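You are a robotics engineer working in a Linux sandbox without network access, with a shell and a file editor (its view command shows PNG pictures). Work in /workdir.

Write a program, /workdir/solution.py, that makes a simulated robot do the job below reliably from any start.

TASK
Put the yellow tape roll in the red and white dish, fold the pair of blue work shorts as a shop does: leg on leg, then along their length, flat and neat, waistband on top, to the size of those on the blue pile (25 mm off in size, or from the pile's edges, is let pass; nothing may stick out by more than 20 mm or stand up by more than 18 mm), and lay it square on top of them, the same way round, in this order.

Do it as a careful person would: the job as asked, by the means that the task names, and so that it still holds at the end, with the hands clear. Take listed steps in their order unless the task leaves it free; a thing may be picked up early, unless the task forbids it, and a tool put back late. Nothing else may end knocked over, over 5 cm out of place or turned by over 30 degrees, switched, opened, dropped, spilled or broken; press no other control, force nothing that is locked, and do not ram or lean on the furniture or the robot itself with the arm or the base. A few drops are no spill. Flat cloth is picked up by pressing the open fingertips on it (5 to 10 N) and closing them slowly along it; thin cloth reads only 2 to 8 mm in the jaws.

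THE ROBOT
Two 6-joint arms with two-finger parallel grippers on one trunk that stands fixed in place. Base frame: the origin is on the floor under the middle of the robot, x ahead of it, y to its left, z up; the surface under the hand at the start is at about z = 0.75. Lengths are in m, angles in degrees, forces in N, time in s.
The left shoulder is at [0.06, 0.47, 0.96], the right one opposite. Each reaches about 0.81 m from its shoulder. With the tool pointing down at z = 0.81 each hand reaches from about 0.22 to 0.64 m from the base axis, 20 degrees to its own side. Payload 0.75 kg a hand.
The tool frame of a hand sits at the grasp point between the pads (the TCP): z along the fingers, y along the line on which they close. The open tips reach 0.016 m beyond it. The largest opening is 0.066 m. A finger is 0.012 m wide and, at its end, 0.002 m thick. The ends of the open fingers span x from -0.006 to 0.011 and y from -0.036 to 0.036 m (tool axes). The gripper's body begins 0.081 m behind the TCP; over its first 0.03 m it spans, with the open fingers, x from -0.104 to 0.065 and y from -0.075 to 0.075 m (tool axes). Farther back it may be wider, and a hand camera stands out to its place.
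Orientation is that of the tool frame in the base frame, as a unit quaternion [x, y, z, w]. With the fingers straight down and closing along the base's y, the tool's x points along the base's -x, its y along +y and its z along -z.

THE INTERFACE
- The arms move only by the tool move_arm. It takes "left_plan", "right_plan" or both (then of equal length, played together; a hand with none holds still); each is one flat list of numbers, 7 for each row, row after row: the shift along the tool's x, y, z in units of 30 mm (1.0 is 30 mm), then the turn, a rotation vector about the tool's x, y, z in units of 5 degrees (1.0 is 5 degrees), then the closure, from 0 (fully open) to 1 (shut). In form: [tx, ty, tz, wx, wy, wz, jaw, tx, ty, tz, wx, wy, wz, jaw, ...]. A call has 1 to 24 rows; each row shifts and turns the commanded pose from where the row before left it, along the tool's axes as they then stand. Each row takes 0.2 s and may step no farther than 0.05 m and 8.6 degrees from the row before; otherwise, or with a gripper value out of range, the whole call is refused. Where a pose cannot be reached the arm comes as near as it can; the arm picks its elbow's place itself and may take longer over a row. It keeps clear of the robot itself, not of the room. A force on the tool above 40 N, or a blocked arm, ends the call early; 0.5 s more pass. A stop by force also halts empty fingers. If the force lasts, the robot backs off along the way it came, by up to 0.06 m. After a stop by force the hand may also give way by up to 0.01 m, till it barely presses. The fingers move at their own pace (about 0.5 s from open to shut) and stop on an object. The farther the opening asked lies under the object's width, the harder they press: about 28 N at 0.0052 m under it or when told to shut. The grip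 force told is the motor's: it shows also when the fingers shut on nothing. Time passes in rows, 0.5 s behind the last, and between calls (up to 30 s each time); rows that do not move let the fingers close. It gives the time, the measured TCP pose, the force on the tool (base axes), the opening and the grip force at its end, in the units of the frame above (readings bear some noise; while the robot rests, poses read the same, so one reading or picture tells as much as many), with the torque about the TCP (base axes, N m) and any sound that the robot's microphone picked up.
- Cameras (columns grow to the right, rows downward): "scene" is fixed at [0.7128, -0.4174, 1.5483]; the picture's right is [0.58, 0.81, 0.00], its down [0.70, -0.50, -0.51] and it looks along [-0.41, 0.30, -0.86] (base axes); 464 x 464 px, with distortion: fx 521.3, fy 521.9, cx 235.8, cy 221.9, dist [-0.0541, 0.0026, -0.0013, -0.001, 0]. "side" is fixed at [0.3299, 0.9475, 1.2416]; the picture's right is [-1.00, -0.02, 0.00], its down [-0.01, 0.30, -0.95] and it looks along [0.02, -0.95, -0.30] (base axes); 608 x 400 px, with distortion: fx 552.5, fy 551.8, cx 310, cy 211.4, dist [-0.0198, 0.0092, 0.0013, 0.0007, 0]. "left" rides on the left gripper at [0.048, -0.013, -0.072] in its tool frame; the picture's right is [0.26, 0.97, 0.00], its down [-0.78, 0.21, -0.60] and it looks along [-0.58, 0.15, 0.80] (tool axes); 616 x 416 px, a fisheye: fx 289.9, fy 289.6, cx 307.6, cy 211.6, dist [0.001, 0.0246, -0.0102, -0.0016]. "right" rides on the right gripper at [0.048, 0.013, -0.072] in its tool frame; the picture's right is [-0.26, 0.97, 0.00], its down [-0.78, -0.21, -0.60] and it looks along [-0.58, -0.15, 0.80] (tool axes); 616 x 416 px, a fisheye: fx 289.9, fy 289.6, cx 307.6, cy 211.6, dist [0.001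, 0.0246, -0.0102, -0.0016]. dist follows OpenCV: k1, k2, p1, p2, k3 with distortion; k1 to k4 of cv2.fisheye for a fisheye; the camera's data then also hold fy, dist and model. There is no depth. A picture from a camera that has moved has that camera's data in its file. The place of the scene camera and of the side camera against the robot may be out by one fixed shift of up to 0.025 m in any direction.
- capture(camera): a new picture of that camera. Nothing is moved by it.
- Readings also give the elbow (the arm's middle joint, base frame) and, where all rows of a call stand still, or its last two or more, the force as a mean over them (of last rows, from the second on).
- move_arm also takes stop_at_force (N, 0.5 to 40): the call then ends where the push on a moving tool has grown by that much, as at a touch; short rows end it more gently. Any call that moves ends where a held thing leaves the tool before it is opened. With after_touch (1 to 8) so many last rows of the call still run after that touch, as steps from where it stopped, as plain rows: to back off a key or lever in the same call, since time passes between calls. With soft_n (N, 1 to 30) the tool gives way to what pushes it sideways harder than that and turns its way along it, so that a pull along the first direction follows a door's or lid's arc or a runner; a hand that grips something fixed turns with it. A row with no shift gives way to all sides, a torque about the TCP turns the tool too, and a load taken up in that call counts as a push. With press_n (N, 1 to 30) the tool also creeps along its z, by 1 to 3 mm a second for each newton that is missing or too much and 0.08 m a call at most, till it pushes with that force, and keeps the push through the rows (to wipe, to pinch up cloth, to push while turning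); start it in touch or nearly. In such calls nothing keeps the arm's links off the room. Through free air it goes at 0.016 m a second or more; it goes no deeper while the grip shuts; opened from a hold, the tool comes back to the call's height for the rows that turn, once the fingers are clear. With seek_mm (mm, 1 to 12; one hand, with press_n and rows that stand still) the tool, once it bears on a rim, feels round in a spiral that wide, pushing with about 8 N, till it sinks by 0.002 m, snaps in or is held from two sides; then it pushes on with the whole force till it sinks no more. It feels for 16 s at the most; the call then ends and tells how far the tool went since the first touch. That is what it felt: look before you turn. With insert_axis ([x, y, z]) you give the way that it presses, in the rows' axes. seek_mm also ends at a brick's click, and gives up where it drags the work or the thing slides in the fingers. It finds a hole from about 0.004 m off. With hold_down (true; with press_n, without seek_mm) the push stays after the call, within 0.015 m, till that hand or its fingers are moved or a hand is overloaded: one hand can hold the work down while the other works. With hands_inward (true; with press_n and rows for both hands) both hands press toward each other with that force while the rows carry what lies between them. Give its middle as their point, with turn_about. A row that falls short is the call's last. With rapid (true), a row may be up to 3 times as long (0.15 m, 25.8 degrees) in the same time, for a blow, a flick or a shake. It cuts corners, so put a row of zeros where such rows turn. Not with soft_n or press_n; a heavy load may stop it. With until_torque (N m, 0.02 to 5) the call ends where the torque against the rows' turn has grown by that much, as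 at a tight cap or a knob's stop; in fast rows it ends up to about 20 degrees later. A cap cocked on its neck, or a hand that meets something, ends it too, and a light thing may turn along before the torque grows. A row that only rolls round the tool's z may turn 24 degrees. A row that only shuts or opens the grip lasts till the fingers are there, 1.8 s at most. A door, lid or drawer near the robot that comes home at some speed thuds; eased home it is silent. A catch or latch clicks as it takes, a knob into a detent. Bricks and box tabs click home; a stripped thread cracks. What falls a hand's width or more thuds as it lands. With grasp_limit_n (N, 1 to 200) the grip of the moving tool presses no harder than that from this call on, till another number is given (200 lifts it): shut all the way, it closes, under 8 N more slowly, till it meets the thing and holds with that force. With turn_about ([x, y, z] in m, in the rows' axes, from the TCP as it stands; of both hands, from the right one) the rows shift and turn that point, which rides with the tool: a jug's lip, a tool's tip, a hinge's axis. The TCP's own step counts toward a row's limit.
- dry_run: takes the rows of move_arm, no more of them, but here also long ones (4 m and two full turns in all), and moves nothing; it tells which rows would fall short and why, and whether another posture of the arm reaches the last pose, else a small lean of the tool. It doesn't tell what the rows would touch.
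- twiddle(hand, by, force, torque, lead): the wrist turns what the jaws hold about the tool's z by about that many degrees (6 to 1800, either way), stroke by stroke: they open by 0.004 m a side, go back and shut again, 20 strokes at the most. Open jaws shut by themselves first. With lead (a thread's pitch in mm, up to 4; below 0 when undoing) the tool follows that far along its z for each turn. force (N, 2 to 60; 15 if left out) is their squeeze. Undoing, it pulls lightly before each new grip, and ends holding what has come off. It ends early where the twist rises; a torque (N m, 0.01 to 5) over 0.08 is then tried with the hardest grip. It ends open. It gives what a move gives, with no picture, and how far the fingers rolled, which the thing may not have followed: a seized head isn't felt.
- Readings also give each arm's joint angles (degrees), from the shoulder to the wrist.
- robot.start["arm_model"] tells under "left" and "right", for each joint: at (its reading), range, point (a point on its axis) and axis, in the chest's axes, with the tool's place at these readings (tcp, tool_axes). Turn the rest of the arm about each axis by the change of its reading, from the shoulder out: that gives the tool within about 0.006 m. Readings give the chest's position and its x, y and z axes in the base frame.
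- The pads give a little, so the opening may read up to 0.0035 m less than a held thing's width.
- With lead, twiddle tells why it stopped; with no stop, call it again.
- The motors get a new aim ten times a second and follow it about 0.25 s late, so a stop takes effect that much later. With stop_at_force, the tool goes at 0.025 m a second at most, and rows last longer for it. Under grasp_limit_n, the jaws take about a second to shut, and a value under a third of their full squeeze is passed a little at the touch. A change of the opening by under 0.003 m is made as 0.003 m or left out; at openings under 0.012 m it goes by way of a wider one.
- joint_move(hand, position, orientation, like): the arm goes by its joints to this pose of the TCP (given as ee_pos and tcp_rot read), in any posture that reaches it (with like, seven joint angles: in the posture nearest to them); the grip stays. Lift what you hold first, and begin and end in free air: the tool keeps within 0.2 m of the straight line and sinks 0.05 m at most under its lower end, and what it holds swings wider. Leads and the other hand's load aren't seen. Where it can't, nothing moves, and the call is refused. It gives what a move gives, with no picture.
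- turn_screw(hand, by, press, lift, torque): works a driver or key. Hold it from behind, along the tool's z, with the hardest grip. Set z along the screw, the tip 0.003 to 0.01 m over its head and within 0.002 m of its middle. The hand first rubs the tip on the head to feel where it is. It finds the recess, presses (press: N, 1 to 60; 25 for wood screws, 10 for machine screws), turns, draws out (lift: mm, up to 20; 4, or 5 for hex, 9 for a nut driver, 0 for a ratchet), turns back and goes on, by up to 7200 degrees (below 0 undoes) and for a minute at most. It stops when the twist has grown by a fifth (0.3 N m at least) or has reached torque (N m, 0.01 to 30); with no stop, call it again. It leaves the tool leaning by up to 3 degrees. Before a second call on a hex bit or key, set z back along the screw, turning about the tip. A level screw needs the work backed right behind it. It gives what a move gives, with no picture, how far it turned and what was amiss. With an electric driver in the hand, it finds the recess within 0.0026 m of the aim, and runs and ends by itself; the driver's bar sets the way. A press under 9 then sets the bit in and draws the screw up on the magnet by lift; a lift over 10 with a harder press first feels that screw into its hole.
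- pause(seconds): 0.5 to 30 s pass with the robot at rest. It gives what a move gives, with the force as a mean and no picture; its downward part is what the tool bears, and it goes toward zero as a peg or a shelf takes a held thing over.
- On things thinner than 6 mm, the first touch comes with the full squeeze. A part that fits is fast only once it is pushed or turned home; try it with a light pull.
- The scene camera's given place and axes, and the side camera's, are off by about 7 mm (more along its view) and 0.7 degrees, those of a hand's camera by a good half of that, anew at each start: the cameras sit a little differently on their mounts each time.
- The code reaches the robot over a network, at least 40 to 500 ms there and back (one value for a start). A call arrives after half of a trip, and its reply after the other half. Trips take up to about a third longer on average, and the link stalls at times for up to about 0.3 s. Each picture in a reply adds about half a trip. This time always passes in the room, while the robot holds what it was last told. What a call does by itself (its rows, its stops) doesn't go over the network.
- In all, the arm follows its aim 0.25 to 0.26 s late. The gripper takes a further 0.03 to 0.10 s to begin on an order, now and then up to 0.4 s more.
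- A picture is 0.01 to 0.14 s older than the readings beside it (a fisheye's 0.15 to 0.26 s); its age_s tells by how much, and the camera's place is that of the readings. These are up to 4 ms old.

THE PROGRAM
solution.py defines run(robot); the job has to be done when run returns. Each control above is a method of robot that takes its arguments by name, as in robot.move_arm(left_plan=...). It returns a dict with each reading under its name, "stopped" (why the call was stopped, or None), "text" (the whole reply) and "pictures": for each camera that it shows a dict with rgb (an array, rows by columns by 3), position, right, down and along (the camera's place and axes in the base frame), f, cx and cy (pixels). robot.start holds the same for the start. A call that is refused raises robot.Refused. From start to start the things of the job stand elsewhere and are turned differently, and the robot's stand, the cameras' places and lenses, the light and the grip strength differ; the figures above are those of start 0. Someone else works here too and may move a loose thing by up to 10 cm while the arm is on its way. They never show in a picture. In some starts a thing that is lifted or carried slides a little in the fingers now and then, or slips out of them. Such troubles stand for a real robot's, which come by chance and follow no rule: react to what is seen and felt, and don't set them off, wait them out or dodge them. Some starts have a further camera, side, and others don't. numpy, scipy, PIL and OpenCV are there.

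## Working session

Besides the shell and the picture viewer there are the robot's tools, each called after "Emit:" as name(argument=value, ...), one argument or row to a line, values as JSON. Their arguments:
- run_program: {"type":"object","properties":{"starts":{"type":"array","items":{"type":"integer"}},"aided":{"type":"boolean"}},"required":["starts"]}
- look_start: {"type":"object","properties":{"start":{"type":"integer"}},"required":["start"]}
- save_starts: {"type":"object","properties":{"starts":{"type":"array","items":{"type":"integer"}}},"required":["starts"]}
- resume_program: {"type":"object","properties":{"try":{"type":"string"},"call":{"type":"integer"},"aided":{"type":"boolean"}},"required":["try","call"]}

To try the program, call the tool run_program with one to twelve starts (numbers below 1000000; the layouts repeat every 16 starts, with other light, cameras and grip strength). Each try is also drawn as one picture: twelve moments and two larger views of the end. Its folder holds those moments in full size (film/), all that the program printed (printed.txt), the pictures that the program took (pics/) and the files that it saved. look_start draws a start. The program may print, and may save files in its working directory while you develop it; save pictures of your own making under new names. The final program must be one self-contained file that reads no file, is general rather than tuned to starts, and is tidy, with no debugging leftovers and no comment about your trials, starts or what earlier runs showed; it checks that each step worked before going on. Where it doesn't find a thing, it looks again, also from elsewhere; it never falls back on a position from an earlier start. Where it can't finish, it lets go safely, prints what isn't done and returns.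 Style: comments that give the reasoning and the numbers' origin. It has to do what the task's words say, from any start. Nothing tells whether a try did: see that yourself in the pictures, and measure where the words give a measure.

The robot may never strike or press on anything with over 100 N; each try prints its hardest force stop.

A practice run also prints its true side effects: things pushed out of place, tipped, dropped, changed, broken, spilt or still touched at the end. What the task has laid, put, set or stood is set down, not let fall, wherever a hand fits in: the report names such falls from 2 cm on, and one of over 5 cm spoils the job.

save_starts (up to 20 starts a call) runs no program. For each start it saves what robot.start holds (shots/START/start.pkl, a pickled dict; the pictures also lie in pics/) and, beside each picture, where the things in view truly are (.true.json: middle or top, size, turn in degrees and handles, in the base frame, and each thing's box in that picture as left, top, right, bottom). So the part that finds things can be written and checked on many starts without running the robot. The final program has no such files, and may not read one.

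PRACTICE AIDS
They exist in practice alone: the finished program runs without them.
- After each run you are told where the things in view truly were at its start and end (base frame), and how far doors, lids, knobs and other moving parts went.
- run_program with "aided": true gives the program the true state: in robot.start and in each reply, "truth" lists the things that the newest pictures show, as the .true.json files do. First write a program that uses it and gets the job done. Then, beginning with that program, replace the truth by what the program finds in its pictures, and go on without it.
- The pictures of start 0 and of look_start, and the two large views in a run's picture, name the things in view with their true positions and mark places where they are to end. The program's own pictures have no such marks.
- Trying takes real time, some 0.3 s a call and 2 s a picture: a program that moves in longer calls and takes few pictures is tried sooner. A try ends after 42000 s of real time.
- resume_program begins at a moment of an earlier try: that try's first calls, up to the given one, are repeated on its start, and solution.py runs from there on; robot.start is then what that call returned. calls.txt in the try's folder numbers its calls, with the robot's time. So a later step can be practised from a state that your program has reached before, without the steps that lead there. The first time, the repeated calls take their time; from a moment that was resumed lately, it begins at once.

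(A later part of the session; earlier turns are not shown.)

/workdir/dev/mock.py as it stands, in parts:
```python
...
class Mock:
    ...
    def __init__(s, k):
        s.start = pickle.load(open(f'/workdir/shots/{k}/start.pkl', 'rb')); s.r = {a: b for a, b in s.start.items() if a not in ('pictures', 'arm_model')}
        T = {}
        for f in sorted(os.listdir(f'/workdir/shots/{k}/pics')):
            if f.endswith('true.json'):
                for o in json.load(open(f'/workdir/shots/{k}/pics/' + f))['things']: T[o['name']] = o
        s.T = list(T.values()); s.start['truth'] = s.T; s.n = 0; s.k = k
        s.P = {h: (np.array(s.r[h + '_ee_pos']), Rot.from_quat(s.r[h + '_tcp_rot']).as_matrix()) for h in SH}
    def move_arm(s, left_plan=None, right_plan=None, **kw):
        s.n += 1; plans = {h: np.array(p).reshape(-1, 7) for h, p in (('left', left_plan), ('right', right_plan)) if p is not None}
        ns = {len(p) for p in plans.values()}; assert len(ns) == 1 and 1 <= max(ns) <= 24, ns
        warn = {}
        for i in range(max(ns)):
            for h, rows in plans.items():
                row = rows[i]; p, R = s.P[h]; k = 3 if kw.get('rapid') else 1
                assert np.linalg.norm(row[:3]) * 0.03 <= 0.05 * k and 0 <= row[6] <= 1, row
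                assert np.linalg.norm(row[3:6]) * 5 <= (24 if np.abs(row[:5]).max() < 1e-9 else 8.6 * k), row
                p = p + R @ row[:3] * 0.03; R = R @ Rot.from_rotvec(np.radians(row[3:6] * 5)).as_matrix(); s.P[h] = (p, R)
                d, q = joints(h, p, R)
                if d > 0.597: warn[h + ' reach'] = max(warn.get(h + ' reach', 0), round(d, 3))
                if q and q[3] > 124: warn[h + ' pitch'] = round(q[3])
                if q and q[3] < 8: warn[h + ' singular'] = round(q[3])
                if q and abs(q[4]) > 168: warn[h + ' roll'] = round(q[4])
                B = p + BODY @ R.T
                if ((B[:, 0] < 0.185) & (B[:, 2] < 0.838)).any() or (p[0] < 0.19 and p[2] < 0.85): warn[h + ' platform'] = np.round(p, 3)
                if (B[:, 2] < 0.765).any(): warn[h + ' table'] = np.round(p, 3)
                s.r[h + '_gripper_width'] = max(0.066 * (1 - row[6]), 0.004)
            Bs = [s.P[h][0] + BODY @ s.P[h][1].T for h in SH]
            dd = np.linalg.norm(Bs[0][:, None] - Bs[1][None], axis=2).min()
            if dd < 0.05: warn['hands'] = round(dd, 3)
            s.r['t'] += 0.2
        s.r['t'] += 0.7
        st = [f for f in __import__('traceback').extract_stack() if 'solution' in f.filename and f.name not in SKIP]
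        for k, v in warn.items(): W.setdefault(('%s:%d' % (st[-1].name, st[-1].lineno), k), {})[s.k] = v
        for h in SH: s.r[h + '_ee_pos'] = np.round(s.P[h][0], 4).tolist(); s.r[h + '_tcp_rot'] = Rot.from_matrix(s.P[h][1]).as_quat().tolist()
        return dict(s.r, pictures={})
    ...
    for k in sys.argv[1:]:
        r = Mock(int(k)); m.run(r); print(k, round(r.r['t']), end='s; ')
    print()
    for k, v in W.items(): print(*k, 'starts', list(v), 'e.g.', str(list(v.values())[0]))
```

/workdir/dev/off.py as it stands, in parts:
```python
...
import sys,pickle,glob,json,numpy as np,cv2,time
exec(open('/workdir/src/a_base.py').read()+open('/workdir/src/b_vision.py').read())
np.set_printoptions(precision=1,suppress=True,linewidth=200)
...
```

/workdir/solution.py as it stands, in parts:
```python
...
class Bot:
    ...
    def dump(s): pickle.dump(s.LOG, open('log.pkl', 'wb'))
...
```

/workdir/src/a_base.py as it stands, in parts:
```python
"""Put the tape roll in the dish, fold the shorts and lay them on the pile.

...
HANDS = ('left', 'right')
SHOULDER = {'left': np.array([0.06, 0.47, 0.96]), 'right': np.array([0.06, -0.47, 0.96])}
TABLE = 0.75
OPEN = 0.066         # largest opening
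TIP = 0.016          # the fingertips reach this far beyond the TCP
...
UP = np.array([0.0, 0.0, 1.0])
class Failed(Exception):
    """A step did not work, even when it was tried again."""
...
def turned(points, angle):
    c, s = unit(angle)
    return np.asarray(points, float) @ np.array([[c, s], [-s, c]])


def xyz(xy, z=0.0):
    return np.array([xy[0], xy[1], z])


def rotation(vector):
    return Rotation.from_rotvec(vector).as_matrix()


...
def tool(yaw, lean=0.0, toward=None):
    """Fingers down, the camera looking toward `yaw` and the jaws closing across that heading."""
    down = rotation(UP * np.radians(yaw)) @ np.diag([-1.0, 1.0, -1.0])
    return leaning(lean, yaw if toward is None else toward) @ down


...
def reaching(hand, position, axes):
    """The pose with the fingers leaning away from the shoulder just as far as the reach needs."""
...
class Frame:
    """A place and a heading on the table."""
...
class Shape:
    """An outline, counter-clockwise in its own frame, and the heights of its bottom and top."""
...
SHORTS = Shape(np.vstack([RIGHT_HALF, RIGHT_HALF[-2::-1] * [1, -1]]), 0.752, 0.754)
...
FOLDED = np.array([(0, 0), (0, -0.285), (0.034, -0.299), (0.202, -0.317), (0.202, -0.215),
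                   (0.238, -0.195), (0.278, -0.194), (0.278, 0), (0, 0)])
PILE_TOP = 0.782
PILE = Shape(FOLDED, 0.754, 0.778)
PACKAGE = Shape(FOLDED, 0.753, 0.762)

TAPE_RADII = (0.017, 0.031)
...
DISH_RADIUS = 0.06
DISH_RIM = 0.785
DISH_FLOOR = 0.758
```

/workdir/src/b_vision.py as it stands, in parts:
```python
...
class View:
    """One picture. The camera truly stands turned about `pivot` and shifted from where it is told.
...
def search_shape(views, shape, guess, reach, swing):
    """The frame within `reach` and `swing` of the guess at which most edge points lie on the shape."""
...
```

```bash
cd /workdir; python - <<'E'
import re
s=open('src/a_base.py').read()
s=s.replace("""PILE = Shape(FOLDED, 0.754, 0.778)
""","""PILE = Shape([(0.006, -0.004), (-0.006, -0.274), (0.005, -0.286), (0.04, -0.297), (0.175, -0.306),
              (0.197, -0.286), (0.197, -0.212), (0.22, -0.201), (0.267, -0.196), (0.272, -0.003),
              (0.006, -0.004)], 0.754, 0.778)
""")
open('src/a_base.py','w').write(s)
E
cat > src/c_arms.py <<'E'
# ---------------------------------------------------------------- the arms

def turn_between(start, end):
    """The rotation vector, in the first tool's axes, that leads to the second."""
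    return Rotation.from_matrix(start.T @ end).as_rotvec()


def raised(pose, height):
    return pose[0] + height * UP, pose[1]


class Arms:
    """Takes the hands to poses (position, axes) and takes pictures.

    A hand truly stands turned by several degrees from its reading, enough to lift one open finger
    8 mm off the table. Fits to the shorts measure that twist; all poses given here allow for it.
    """

    def __init__(self, robot):
        self.robot = robot
        self.reading = robot.start
        self.aim = {hand: self.told(hand) for hand in HANDS}
        self.opening = dict.fromkeys(HANDS, OPEN)
        self.twists = {hand: [(SHOULDER[hand], np.zeros(3), np.radians([4.0, 4.0, 4.0]))] for hand in HANDS}
        self.scene_error = (np.zeros(6), np.r_[np.radians([0.8] * 3), [0.015] * 3])

    def told(self, hand):
        return (np.array(self.reading[hand + '_ee_pos']),
                Rotation.from_quat(self.reading[hand + '_tcp_rot']).as_matrix())

    def twist(self, hand, position):
        """The twist expected at a place and its doubt; it drifts by some 4 degrees a metre."""
        weights = np.array([1 / (doubt ** 2 + np.radians(4 * np.linalg.norm(position - place)) ** 2)
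                            for place, _, doubt in self.twists[hand]])
        twist = (weights * [twist for _, twist, _ in self.twists[hand]]).sum(0) / weights.sum(0)
        return twist, np.hypot(weights.max(0) ** -0.5, np.radians(0.5))

    def pose(self, hand):
        position, axes = self.told(hand)
        return position, rotation(self.twist(hand, position)[0]) @ axes

    def place(self, hand):
        return self.told(hand)[0]

    def width(self, hand):
        return self.reading[hand + '_gripper_width']

    def look(self, camera):
        picture = self.robot.capture(camera=camera)['pictures'][camera]
        if camera not in HANDS:
            return View(camera, picture, *self.scene_error)
        twist, doubt = self.twist(camera, self.place(camera))
        return View(camera, picture, np.r_[twist, 0, 0, 0], np.r_[doubt, [0.004] * 3],
                    self.told(camera), self.width(camera))

    def learn(self, view):
        """Keep what a fit has shown about a camera."""
        if view.camera in HANDS:
            self.twists[view.camera].append((view.pivot, view.error[:3], view.doubt[:3]))
        else:
            self.scene_error = (view.error, np.hypot(view.doubt, np.r_[np.radians([0.1] * 3), [0.001] * 3]))

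    def rest_aim(self, hand, share=1.0):
        """Count the next rows from where the hand is, or from part of the way to there.

        The joints sag and stick; taking over a share of what they fell short makes up for it.
        """
        (position, axes), (told, told_axes) = self.aim[hand], self.told(hand)
        self.aim[hand] = (position + share * (told - position), axes @ rotation(share * turn_between(axes, told_axes)))

    def send(self, rows, **options):
        for first in range(0, len(next(iter(rows.values()))), 24):
            plans = {hand + '_plan': np.ravel(own[first:first + 24]).tolist() for hand, own in rows.items()}
            self.reading = self.robot.move_arm(**plans, **options)
            if self.reading['stopped']:
                for hand in rows:
                    self.rest_aim(hand)
                return False
        return True

    def move(self, ways, speed=0.24, openings=None, touching=False, **options):
        """Take hands through their lists of poses, in step. False if the robot ended it early."""
        self.opening.update(openings or {})
        rows = {hand: [] for hand in ways}
        for index in range(max(map(len, ways.values()))):
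            steps = {}
            for hand, way in ways.items():
                position, axes = way[min(index, len(way) - 1)]
                axes = rotation(-self.twist(hand, position)[0]) @ axes
                start, start_axes = self.aim[hand]
                steps[hand] = (position - start, turn_between(start_axes, axes), start_axes)
                self.aim[hand] = (position, axes)
            # A row takes 0.2 s and may turn by 8.6 degrees; its units are 30 mm and 5 degrees.
            count = int(np.ceil(max(max(np.linalg.norm(shift) / (0.2 * speed), np.degrees(np.linalg.norm(turn)) / 8.4, 1)
                                    for shift, turn, _ in steps.values())))
            for hand, (shift, turn, axes) in steps.items():
                for row in range(count):
                    own_shift = shift / count @ axes @ rotation(turn * row / count)
                    rows[hand].append([*own_shift / 0.03, *np.degrees(turn) / count / 5, 1 - self.opening[hand] / OPEN])
        if not self.send(rows, **options):
            return False
        for hand in ways:
            self.rest_aim(hand, 1.0 if 'press_n' in options else 0.0 if touching else 0.4)
        return True

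    def settle(self, poses, within=0.004):
        """Make up for what the hands still lack of these poses."""
        for _ in range(2):
            off = [hand for hand in poses if np.linalg.norm(self.place(hand) - poses[hand][0]) > within]
            if not off:
                return
            for hand in off:
                self.rest_aim(hand)
            self.move({hand: [poses[hand]] for hand in off})

    def grip(self, openings, rows=1, **options):
        """Change the openings in so many even steps, with the hands at rest."""
        plans = {hand: [[0] * 6 + [1 - step / OPEN] for step in np.linspace(self.opening[hand], opening, rows + 1)[1:]]
                 for hand, opening in openings.items()}
        self.opening.update(openings)
        return self.send(plans, **options)

    def shut(self, hands, rows=1, **options):
        """Shut the fingers; a call can end before they are there, so go on till they stand."""
        for _ in range(4):
            self.grip(dict.fromkeys(hands, 0.0), rows, **options)
            if all(self.reading[hand + '_grip_force'] > 10 for hand in hands):
                return
            self.opening.update({hand: min(self.width(hand), OPEN) for hand in hands})

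    def press(self, hands, force, surface=TABLE, **options):
        """Creep down till the fingertips bear on what lies at about that height."""
        for rows in (5, 3, 3, 3, 3):
            before = {hand: self.place(hand)[2] for hand in hands}
            self.grip({hand: self.opening[hand] for hand in hands}, rows, press_n=force, **options)
            # A joint that sticks in mid-air stands still too, so the height has to be right as well.
            if all(before[hand] - 0.003 < self.place(hand)[2] < surface + TIP + 0.011 for hand in hands):
                break
        for hand in hands:
            self.rest_aim(hand)

    def pinch(self, poses, opening, force, rows, surface=TABLE):
        """Gather flat cloth into a ridge under each of these poses."""
        self.move({hand: [raised(pose, 0.06), raised(pose, 0.016)] for hand, pose in poses.items()},
                  openings=dict.fromkeys(poses, opening))
        self.settle({hand: raised(pose, 0.016) for hand, pose in poses.items()})
        self.move({hand: [pose] for hand, pose in poses.items()}, speed=0.1, touching=True)
        self.press(poses, force, surface)
        self.shut(poses, rows, press_n=force)
        for hand in poses:
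            self.rest_aim(hand)

E
cat > src/d_tape.py <<'E'
# ---------------------------------------------------------------- looking round

def survey(arms, places):
    """Find the spread shorts from both sides, and by them each camera's error."""
    guess = Frame((0.26, 0), 0)   # anywhere in front of the robot, the hem nearer than the waistband
    for closer in (1.0, 0.6, 0.3):
        poses = {hand: (np.array(places[hand]) * [1, closer, 1], tool(yaw)) for hand, yaw in zip(HANDS, (-90, 90))}
        arms.move({hand: [pose] for hand, pose in poses.items()}, openings=dict.fromkeys(HANDS, OPEN))
        views = [arms.look(hand) for hand in HANDS]
        shorts, seen = fit_shape(views, SHORTS, search_shape(views, SHORTS, guess, 0.15, 24), first=0.05)
        if seen > 1.2:   # over half of the outline
            break
    else:
        raise Failed('the shorts are not to be seen lying spread out')
    scene = arms.look('scene')
    if fit_shape([scene], SHORTS, shorts, slack=(0.001, 0.1))[1] > 0.6:
        views.append(scene)
    for view in views:
        arms.learn(view)
    return shorts, views


# ---------------------------------------------------------------- the tape roll

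WALL = np.mean(TAPE_RADII)
# The roll is only 4 mm narrower than the open jaws, so it is taken by its wall, one finger in the
# hole. The jaws close along x, which keeps them off the shorts beside it, and the camera's wide
# side then shows the roll and the dish together.
TAPE_YAW = 90
TAPE_GRIP = TABLE + TIP + 0.006


def over(place, height):
    """The right hand's pose with its jaws astride the far wall of a roll at that place."""
    return reaching('right', xyz(np.add(place, (WALL, 0)), height), tool(TAPE_YAW))


def locate(arms, finder, name, near, reach):
    """Look for a thing from here, then with the fixed camera, then from higher up and from aside."""
    place = finder(arms.look('right'), near, reach)
    if place is None:
        place = finder(arms.look('scene'), near, reach)
    for aside in ((0, -0.03), (-0.08, -0.08), (0.08, 0.04)):
        if place is None:
            arms.move({'right': [raised(arms.pose('right'), 0.02), over(np.add(near, aside), 0.98)]})
            place = finder(arms.look('right'), near, max(reach, 0.25))
    if place is None:
        raise Failed(f'the {name} is not to be seen')
    return place


def pick_tape(arms, tape):
    """Come down on the roll, looking again each time, since it may be moved meanwhile."""
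    for height in (0.86, 0.81, 0.81, 0.81, 0.81):
        pose = over(tape, height)
        arms.move({'right': [(xyz(pose[0], max(height, arms.place('right')[2] - 0.1)), pose[1]), pose]},
                  openings={'right': 0.036})
        tape = locate(arms, find_tape, 'tape roll', tape, 0.13)
        if np.linalg.norm(over(tape, 0.81)[0] - arms.place('right')) < 0.016:
            break
    arms.settle({'right': over(tape, 0.80)})
    if not arms.move({'right': [over(tape, TAPE_GRIP)]}, speed=0.1, stop_at_force=15):
        if arms.place('right')[2] > TAPE_GRIP + 0.008:   # a finger has come down on the roll
            return False
    arms.shut(['right'])
    return holds_tape(arms)


def holds_tape(arms):
    return 0.008 < arms.width('right') < 0.02   # the wall is 14 mm thick


def set_tape_down(arms, dish):
    """Carry the roll just over the dish's rim and set it on the dish's floor."""
    gripped = arms.place('right')
    height = gripped[2] + DISH_RIM - TABLE + 0.012
    lifted = (xyz(gripped, height), arms.pose('right')[1])
    arms.move({'right': [lifted]}, speed=0.1)
    arms.settle({'right': lifted})
    for _ in range(4):
        if not holds_tape(arms):
            return
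        dish = locate(arms, find_dish, 'dish', dish, 0.13)
        if np.linalg.norm(over(dish, height)[0] - arms.place('right')) < 0.012:
            break
        arms.move({'right': [over(dish, height)]}, speed=0.15)
    floor = gripped[2] + DISH_FLOOR - TABLE
    arms.move({'right': [over(dish, floor + 0.012)]}, speed=0.1, touching=True)
    arms.move({'right': [over(dish, arms.aim['right'][0][2] + floor - 0.002 - arms.place('right')[2])]}, stop_at_force=10)
    arms.grip({'right': 0.026})   # any wider, and the outer finger would push the dish


def put_tape_in_dish(arms):
    middle = (0.42, -0.35)   # of the part of the table that the right camera sees beside the shorts
    tape = locate(arms, find_tape, 'tape roll', middle, 0.3)
    dish = locate(arms, find_dish, 'dish', middle, 0.3)
    for _ in range(5):
        if pick_tape(arms, tape):
            set_tape_down(arms, dish)
        position, axes = arms.pose('right')
        arms.move({'right': [(position + 0.06 * UP, axes), over(np.mean([tape, dish], 0), 0.95)]},
                  openings={'right': max(arms.opening['right'], 0.026)})
        dish = locate(arms, find_dish, 'dish', dish, 0.15)
        tape = locate(arms, find_tape, 'tape roll', dish, 0.35)
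        if np.linalg.norm(tape - dish) < DISH_RADIUS - TAPE_RADII[1]:
            return
    raise Failed('the tape roll did not get into the dish')

E
cat > dev/hook.py <<'E'

# ================================================================ practice only
import pickle as _pickle, inspect as _inspect, time as _time, traceback as _tb
np.set_printoptions(precision=3, suppress=True, linewidth=200)
_LOG = []; _T = {}; _T0 = _time.time(); _ARMS = []
def dbg(*a):
    with open('dbg.txt', 'a') as f: print(*a, file=f)
_LOW = ('send', 'move', 'settle', 'grip', 'shut', 'press', 'look', 'move_arm', 'capture', 'pause', '_where', 'wrapped', '<listcomp>', '<dictcomp>', '<genexpr>', 'snap')
def _where():
    f = _inspect.currentframe(); names = []
    while f is not None and f.f_code.co_name in _LOW: names.append(f.f_code.co_name); f = f.f_back
    return '%s:%d' % (f.f_code.co_name, f.f_lineno), names[-1]
class _Proxy:
    def __init__(s, robot): s.r = robot; s.start = robot.start; s.Refused = robot.Refused; s.last = robot.start; s.n = 0; s.tag = None; s.note(robot.start)
    def note(s, r):
        for o in r.get('truth', []):
            if o['name'].startswith('folded') and o['centre'][2] < 0.766: continue
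            _T[o['name']] = o
    def move_arm(s, **kw):
        r = s.last = s.r.move_arm(**kw); s.n += 1; w, how = _where()
        opts = {k: v for k, v in kw.items() if not k.endswith('_plan')}
        _LOG.append(('move ' + w, {k: v for k, v in r.items() if k != 'text'}, opts))
        for h in HANDS:
            if h + '_plan' in kw:
                p = np.array(r[h + '_ee_pos']); d = np.round((p - _ARMS[-1].aim[h][0]) * 1000).astype(int) if _ARMS else ''
                dbg('%3d t=%.1f(%d) %s %s %s n=%d p=%s d=%s F=%s w=%.4f g=%.0f %s %s' % (s.n, r['t'], _time.time() - _T0, w, how, h[0].upper(), len(kw[h + '_plan']) // 7, p, d, np.round(r[h + '_contact_force']).astype(int), r[h + '_gripper_width'], r[h + '_grip_force'], ' '.join('%s=%s' % (k, np.round(v, 2)) for k, v in opts.items()), ('STOP ' + str(r['stopped'])) if r['stopped'] else ''))
        return r
    def pause(s, **kw): s.n += 1; s.last = s.r.pause(**kw); return s.last
    def capture(s, camera):
        r = s.r.capture(camera=camera); s.n += 1; s.note(r); tag = s.tag or _where()[0]
        r = dict(r, state={k: v for k, v in s.last.items() if k not in ('pictures', 'text')})
        if _ARMS: r['twist'] = _ARMS[-1].twist(camera, _ARMS[-1].place(camera)) if camera in HANDS else _ARMS[-1].scene_error
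        _LOG.append(('cap %s %s' % (camera, tag), r))
        o = [o for o in r.get('truth', []) if o['name'] == 'pair of blue work shorts']
        dbg('%3d cap %s %s' % (s.n, camera, tag), *(('corners', o[0]['own_corners'], 'top', o[0]['top_z'], 'neck', o[0].get('neck')) if o else ()))
        return r
def snap(arms, tag, *cams):
    arms.robot.tag = tag
    for c in cams:
        try: arms.robot.capture(camera=c)
        except arms.robot.Refused: pass
    arms.robot.tag = None
_init = Arms.__init__
def _new_init(self, robot): _init(self, robot); _ARMS.append(self)
Arms.__init__ = _new_init
_fit = fit_shape
def fit_shape(views, shape, guess, *a, **k):
    f, seen = _fit(views, shape, guess, *a, **k)
    name = ([n for n, v in globals().items() if v is shape] + ['?'])[0]
    dbg('    fit', name, 'guess', guess.origin, '%.1f' % guess.angle, '->', f.origin, '%.1f' % f.angle, 'seen %.2f' % seen, *['%s w=%s dp=%s' % (v.camera, np.round(np.degrees(v.error[:3]), 1), np.round(v.error[3:] * 1000)) for v in views])
    return f, seen
def _finder(fn, name):
    def wrapped(view, *a, **k):
        p = fn(view, *a, **k); t = _T.get(name)
        dbg('    find', name, view.camera, p, '' if p is None or t is None else 'err %s' % np.round((p - t['centre'][:2]) * 1000))
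        return p
    return wrapped
find_tape = _finder(find_tape, 'yellow tape roll'); find_dish = _finder(find_dish, 'red and white dish')
_TAPES = [(0.468,-0.373),(0.492,-0.317),(0.426,-0.334),(0.533,-0.314),(0.529,-0.353),(0.545,-0.309),(0.515,-0.305),(0.46,-0.39),(0.447,-0.381),(0.459,-0.309),(0.472,-0.365),(0.499,-0.321),(0.495,-0.333),(0.482,-0.406),(0.553,-0.302),(0.499,-0.348)]
def _layout():
    o = _T.get('yellow tape roll')
    return 0 if o is None else int(np.argmin([np.hypot(o['centre'][0] - x, o['centre'][1] - y) for x, y in _TAPES]))
def _wrap_run(body):
    def run(robot):
        p = _Proxy(robot)
        try: body(p)
        except Exception: dbg(_tb.format_exc()); print(_tb.format_exc()[-300:])
        finally: _pickle.dump(_LOG, open('log.pkl', 'wb'))
    return run
E
cat > dev/g1.py <<'E'
def _body(robot):
    arms = Arms(robot)
    shorts, views = survey(arms, {'left': (0.38, 0.45, 1.1), 'right': (0.38, -0.36, 1.1)})
    put_tape_in_dish(arms)
    shorts, views = survey(arms, {'left': (0.42, 0.22, 1.1), 'right': (0.42, -0.22, 1.1)})
    # scoop trial on the bare table
    k = _layout()
    theta, a = 42, -57
    R = tool(a + 90, theta, a); s = 1 if R[2, 1] < 0 else -1
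    tip = R @ [0, s * 0.034, TIP]
    p = xyz((0.665, 0.35), TABLE) - tip
    down = (-UP @ R).tolist()
    for force in ((3, 6), (5, 2), (8, 4))[k % 3]:
        arms.move({'left': [(p + 0.07 * UP, R), (p + 0.015 * UP, R)]})
        arms.settle({'left': (p + 0.015 * UP, R)})
        arms.move({'left': [(p, R)]}, speed=0.1, touching=True)
        dbg('nominal contact', p)
        arms.press(['left'], force, surface=p[2] - TIP, insert_axis=down)
        q = arms.place('left')
        for i in range(1, 3):
            arms.move({'left': [(xyz(p[:2] + [0, -0.023 * i], arms.place('left')[2]), R)]}, speed=0.03, press_n=force, insert_axis=down)
        arms.shut(['left'])
        arms.move({'left': [raised(arms.pose('left'), 0.05)]})
        arms.grip({'left': OPEN})
    arms.move({'left': [raised(arms.pose('left'), 0.1)]})
run = _wrap_run(_body)
E
cat > dev/build.sh <<'E'
#!/bin/bash
# build.sh [variant file]: final program, or practice build with the hook and a variant
cd /workdir
for f in src/*.py; do cat $f; echo; done | cat -s > /tmp/_s.py
python - <<P
import re
s=''.join(open(f).read().rstrip('\n')+'\n\n\n' for f in sorted(__import__('glob').glob('src/*.py'))).rstrip('\n')+'\n'
if '$1': s+=open('dev/hook.py').read()+open('$1').read()
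open('solution.py','w').write(s)
P
E
chmod +x dev/build.sh; dev/build.sh dev/g1.py; sed -i "s/SKIP = (.*)/SKIP = ('send', 'path', 'go', 'go2', 'fix', 'still', 'press', 'pinch', 'move', 'settle', 'grip', 'shut', 'move_arm')/" dev/mock.py; python -c "import ast;ast.parse(open('solution.py').read())"; ls runs | tail -3; cat runs/013_start0/calls.txt | head -5
```

```text
013_start5
013_start6
013_start9
1 3.0 s move_arm
2 4.1 s pause
3 4.3 s capture
4 4.5 s capture
5 7.4 s move_arm
```

```bash
cd /workdir; python - <<'E'
s=open('dev/mock.py').read()
s=s.replace("""                s.r[h + '_gripper_width'] = max(0.066 * (1 - row[6]), 0.004)
""","""                st_ = [f.name for f in __import__('traceback').extract_stack()]
                s.r[h + '_gripper_width'] = max(0.066 * (1 - row[6]), 0.013 if 'put_tape_in_dish' in st_ else 0.006); s.r[h + '_grip_force'] = 28 if row[6] > 0.95 else 0
                if 'set_tape_down' in st_ and row[6] < 0.9: s.tape = s.dish
""")
s=s.replace("s.n = 0; s.k = k","s.n = 0; s.k = k; s.tape = np.array(T['yellow tape roll']['centre'][:2]); s.dish = np.array(T['red and white dish']['centre'][:2])")
s=s.replace("        r = Mock(int(k)); m.run(r)","""        r = Mock(int(k))
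        m.find_tape = lambda *a, **k: r.tape; m.find_dish = lambda *a, **k: r.dish
        def search(views, shape, guess, *a):
            if shape is m.SHORTS: return m.Frame((0.223, 0.02), 0)
            if shape is m.PILE:
                cx, cy, yaw = PILES[int(k) % 12]; return m.Frame(np.array([cx, cy]) + m.turned([-0.139, 0.1585], yaw + 90), yaw + 90)
            return guess
        m.search_shape = search; m.fit_shape = lambda views, shape, guess, *a, **k: (guess, 2.0)
        if os.environ.get('PATCH'): exec(open(os.environ['PATCH']).read())
        m.run(r)""")
s=s.replace("W = {};","PILES = [(0.358,0.531,-88),(0.389,0.516,-90),(0.372,0.513,-86),(0.395,0.512,-87),(0.386,0.521,-89),(0.364,0.53,-84),(0.373,0.54,-89),(0.353,0.547,-89),(0.421,0.521,-91),(0.49,0.539,-89),(0.463,0.52,-90),(0.454,0.536,-94)]\nW = {};")
open('dev/mock.py','w').write(s)
E
rm -f /tmp/mock/dbg.txt; python dev/mock.py 0 1 2 13 14; head -60 /tmp/mock/dbg.txt | cut -c1-170
```

```text
0 43s; 1 43s; 2 42s; 13 43s; 14 44s; 
  1 t=2.9(0) survey:563 move L n=11 p=[0.38 0.45 1.1 ] d=[0 0 0] F=[-1  2  0] w=0.0660 g=0  
  1 t=2.9(0) survey:563 move R n=11 p=[ 0.38 -0.36  1.1 ] d=[0 0 0] F=[0 0 0] w=0.0660 g=0  
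  2 cap left survey:564 corners [[0.223, 0.337, 0.756], [0.223, -0.297, 0.756], [0.703, -0.178, 0.757], [0.702, 0.214, 0.761]] top 0.768 neck [0.703, 0.02, 0.752]
  3 cap right survey:564 corners [[0.223, 0.337, 0.756], [0.223, -0.297, 0.756], [0.703, -0.178, 0.757], [0.702, 0.214, 0.761]] top 0.768 neck [0.703, 0.02, 0.752]
  4 cap scene survey:570 corners [[0.223, 0.337, 0.756], [0.223, -0.297, 0.756], [0.703, -0.178, 0.757], [0.702, 0.214, 0.761]] top 0.768 neck [0.703, 0.02, 0.752]
  5 cap right locate:595 corners [[0.223, 0.337, 0.756], [0.223, -0.297, 0.756], [0.703, -0.178, 0.757], [0.702, 0.214, 0.761]] top 0.768 neck [0.703, 0.02, 0.752]
  6 cap right locate:595 corners [[0.223, 0.337, 0.756], [0.223, -0.297, 0.756], [0.703, -0.178, 0.757], [0.702, 0.214, 0.761]] top 0.768 neck [0.703, 0.02, 0.752]
  7 t=5.0(0) pick_tape:611 move R n=7 p=[ 0.492 -0.373  0.86 ] d=[0 0 0] F=[0 0 0] w=0.0360 g=0  
  8 cap right locate:595 corners [[0.223, 0.337, 0.756], [0.223, -0.297, 0.756], [0.703, -0.178, 0.757], [0.702, 0.214, 0.761]] top 0.768 neck [0.703, 0.02, 0.752]
  9 t=6.3(0) pick_tape:611 move R n=3 p=[ 0.492 -0.373  0.81 ] d=[0 0 0] F=[0 0 0] w=0.0360 g=0  
 10 cap right locate:595 corners [[0.223, 0.337, 0.756], [0.223, -0.297, 0.756], [0.703, -0.178, 0.757], [0.702, 0.214, 0.761]] top 0.768 neck [0.703, 0.02, 0.752]
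 11 t=7.2(0) pick_tape:616 settle R n=1 p=[ 0.492 -0.373  0.8  ] d=[0 0 0] F=[0 0 0] w=0.0360 g=0  
 12 t=8.3(0) pick_tape:617 move R n=2 p=[ 0.492 -0.373  0.772] d=[0 0 0] F=[0 0 0] w=0.0360 g=0 stop_at_force=15 
 13 t=9.2(0) pick_tape:620 shut R n=1 p=[ 0.492 -0.373  0.772] d=[0 0 0] F=[0 0 0] w=0.0130 g=28  
 14 t=10.5(0) set_tape_down:633 move R n=3 p=[ 0.492 -0.373  0.819] d=[0 0 0] F=[0 0 0] w=0.0130 g=28  
 15 cap right locate:595 corners [[0.223, 0.337, 0.756], [0.223, -0.297, 0.756], [0.703, -0.178, 0.757], [0.702, 0.214, 0.761]] top 0.768 neck [0.703, 0.02, 0.752]
 16 t=12.4(0) set_tape_down:641 move R n=6 p=[ 0.326 -0.403  0.819] d=[0 0 0] F=[0 0 0] w=0.0130 g=28  
 17 cap right locate:595 corners [[0.223, 0.337, 0.756], [0.223, -0.297, 0.756], [0.703, -0.178, 0.757], [0.702, 0.214, 0.761]] top 0.768 neck [0.703, 0.02, 0.752]
 18 t=13.5(0) set_tape_down:643 move R n=2 p=[ 0.326 -0.403  0.792] d=[0 0 0] F=[0 0 0] w=0.0130 g=28  
 19 t=14.4(0) set_tape_down:644 move R n=1 p=[ 0.326 -0.403  0.778] d=[0 0 0] F=[0 0 0] w=0.0130 g=28 stop_at_force=10 
 20 t=15.3(0) set_tape_down:645 grip R n=1 p=[ 0.326 -0.403  0.778] d=[0 0 0] F=[0 0 0] w=0.0260 g=0  
 21 t=17.0(0) put_tape_in_dish:656 move R n=5 p=[ 0.409 -0.388  0.95 ] d=[0 0 0] F=[0 0 0] w=0.0260 g=0  
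 22 cap right locate:595 corners [[0.223, 0.337, 0.756], [0.223, -0.297, 0.756], [0.703, -0.178, 0.757], [0.702, 0.214, 0.761]] top 0.768 neck [0.703, 0.02, 0.752]
 23 cap right locate:595 corners [[0.223, 0.337, 0.756], [0.223, -0.297, 0.756], [0.703, -0.178, 0.757], [0.702, 0.214, 0.761]] top 0.768 neck [0.703, 0.02, 0.752]
 24 t=18.7(0) survey:563 move L n=5 p=[0.42 0.22 1.1 ] d=[0 0 0] F=[-1  2  0] w=0.0660 g=0  
 24 t=18.7(0) survey:563 move R n=5 p=[ 0.42 -0.22  1.1 ] d=[0 0 0] F=[0 0 0] w=0.0660 g=0  
 25 cap left survey:564 corners [[0.223, 0.337, 0.756], [0.223, -0.297, 0.756], [0.703, -0.178, 0.757], [0.702, 0.214, 0.761]] top 0.768 neck [0.703, 0.02, 0.752]
 26 cap right survey:564 corners [[0.223, 0.337, 0.756], [0.223, -0.297, 0.756], [0.703, -0.178, 0.757], [0.702, 0.214, 0.761]] top 0.768 neck [0.703, 0.02, 0.752]
 27 cap scene survey:570 corners [[0.223, 0.337, 0.756], [0.223, -0.297, 0.756], [0.703, -0.178, 0.757], [0.702, 0.214, 0.761]] top 0.768 neck [0.703, 0.02, 0.752]
 28 t=23.0(0) _body:745 move L n=18 p=[0.673 0.338 0.8  ] d=[0 0 0] F=[-1  2  0] w=0.0660 g=0  
 29 t=23.9(0) _body:747 move L n=1 p=[0.673 0.338 0.785] d=[0 0 0] F=[-1  2  0] w=0.0660 g=0  
nominal contact [0.673 0.338 0.785]
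 30 t=25.6(0) _body:749 press L n=5 p=[0.673 0.338 0.785] d=[0 0 0] F=[-1  2  0] w=0.0660 g=0 press_n=3 insert_axis=[0.   0.67 0.74] 
 31 t=27.1(0) _body:752 move L n=4 p=[0.673 0.315 0.785] d=[0 0 0] F=[-1  2  0] w=0.0660 g=0 press_n=3 insert_axis=[0.   0.67 0.74] 
 32 t=28.6(0) _body:752 move L n=4 p=[0.673 0.292 0.785] d=[0 0 0] F=[-1  2  0] w=0.0660 g=0 press_n=3 insert_axis=[0.   0.67 0.74] 
 33 t=29.5(0) _body:753 shut L n=1 p=[0.673 0.292 0.785] d=[0 0 0] F=[-1  2  0] w=0.0060 g=28  
 34 t=30.6(0) _body:754 move L n=2 p=[0.673 0.292 0.835] d=[0 0 0] F=[-1  2  0] w=0.0060 g=28  
 35 t=31.5(0) _body:755 grip L n=1 p=[0.673 0.292 0.835] d=[0 0 0] F=[-1  2  0] w=0.0660 g=0  
 36 t=33.0(0) _body:745 move L n=4 p=[0.673 0.338 0.8  ] d=[0 0 0] F=[-1  2  0] w=0.0660 g=0  
 37 t=33.9(0) _body:747 move L n=1 p=[0.673 0.338 0.785] d=[0 0 0] F=[-1  2  0] w=0.0660 g=0  
nominal contact [0.673 0.338 0.785]
 38 t=35.6(0) _body:749 press L n=5 p=[0.673 0.338 0.785] d=[0 0 0] F=[-1  2  0] w=0.0660 g=0 press_n=6 insert_axis=[0.   0.67 0.74] 
 39 t=37.1(0) _body:752 move L n=4 p=[0.673 0.315 0.785] d=[0 0 0] F=[-1  2  0] w=0.0660 g=0 press_n=6 insert_axis=[0.   0.67 0.74] 
 40 t=38.6(0) _body:752 move L n=4 p=[0.673 0.292 0.785] d=[0 0 0] F=[-1  2  0] w=0.0660 g=0 press_n=6 insert_axis=[0.   0.67 0.74] 
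 41 t=39.5(0) _body:753 shut L n=1 p=[0.673 0.292 0.785] d=[0 0 0] F=[-1  2  0] w=0.0060 g=28  
 42 t=40.6(0) _body:754 move L n=2 p=[0.673 0.292 0.835] d=[0 0 0] F=[-1  2  0] w=0.0060 g=28  
 43 t=41.5(0) _body:755 grip L n=1 p=[0.673 0.292 0.835] d=[0 0 0] F=[-1  2  0] w=0.0660 g=0  
 44 t=42.8(0) _body:756 move L n=3 p=[0.673 0.292 0.935] d=[0 0 0] F=[-1  2  0] w=0.0660 g=0  
  1 t=2.9(0) survey:563 move L n=11 p=[0.38 0.45 1.1 ] d=[0 0 0] F=[ 1 -2  0] w=0.0660 g=0  
  1 t=2.9(0) survey:563 move R n=11 p=[ 0.38 -0.36  1.1 ] d=[0 0 0] F=[-1  0  0] w=0.0660 g=0  
  2 cap left survey:564 corners [[0.223, 0.337, 0.756], [0.223, -0.297, 0.756], [0.703, -0.178, 0.757], [0.702, 0.215, 0.761]] top 0.768 neck [0.703, 0.02, 0.752]
  3 cap right survey:564 corners [[0.223, 0.337, 0.756], [0.223, -0.297, 0.756], [0.703, -0.178, 0.757], [0.702, 0.215, 0.761]] top 0.768 neck [0.703, 0.02, 0.752]
  4 cap scene survey:570 corners [[0.223, 0.337, 0.756], [0.223, -0.297, 0.756], [0.703, -0.178, 0.757], [0.702, 0.215, 0.761]] top 0.768 neck [0.703, 0.02, 0.752]
  5 cap right locate:595 corners [[0.223, 0.337, 0.756], [0.223, -0.297, 0.756], [0.703, -0.178, 0.757], [0.702, 0.215, 0.761]] top 0.768 neck [0.703, 0.02, 0.752]
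  6 cap right locate:595 corners [[0.223, 0.337, 0.756], [0.223, -0.297, 0.756], [0.703, -0.178, 0.757], [0.702, 0.215, 0.761]] top 0.768 neck [0.703, 0.02, 0.752]
  7 t=5.0(0) pick_tape:611 move R n=7 p=[ 0.516 -0.317  0.86 ] d=[0 0 0] F=[-1  0  0] w=0.0360 g=0  
  8 cap right locate:595 corners [[0.223, 0.337, 0.756], [0.223, -0.297, 0.756], [0.703, -0.178, 0.757], [0.702, 0.215, 0.761]] top 0.768 neck [0.703, 0.02, 0.752]
  9 t=6.3(0) pick_tape:611 move R n=3 p=[ 0.516 -0.317  0.81 ] d=[0 0 0] F=[-1  0  0] w=0.0360 g=0  
 10 cap right locate:595 corners [[0.223, 0.337, 0.756], [0.223, -0.297, 0.756], [0.703, -0.178, 0.757], [0.702, 0.215, 0.761]] top 0.768 neck [0.703, 0.02, 0.752]
 11 t=7.2(0) pick_tape:616 settle R n=1 p=[ 0.516 -0.317  0.8  ] d=[0 0 0] F=[-1  0  0] w=0.0360 g=0  
```

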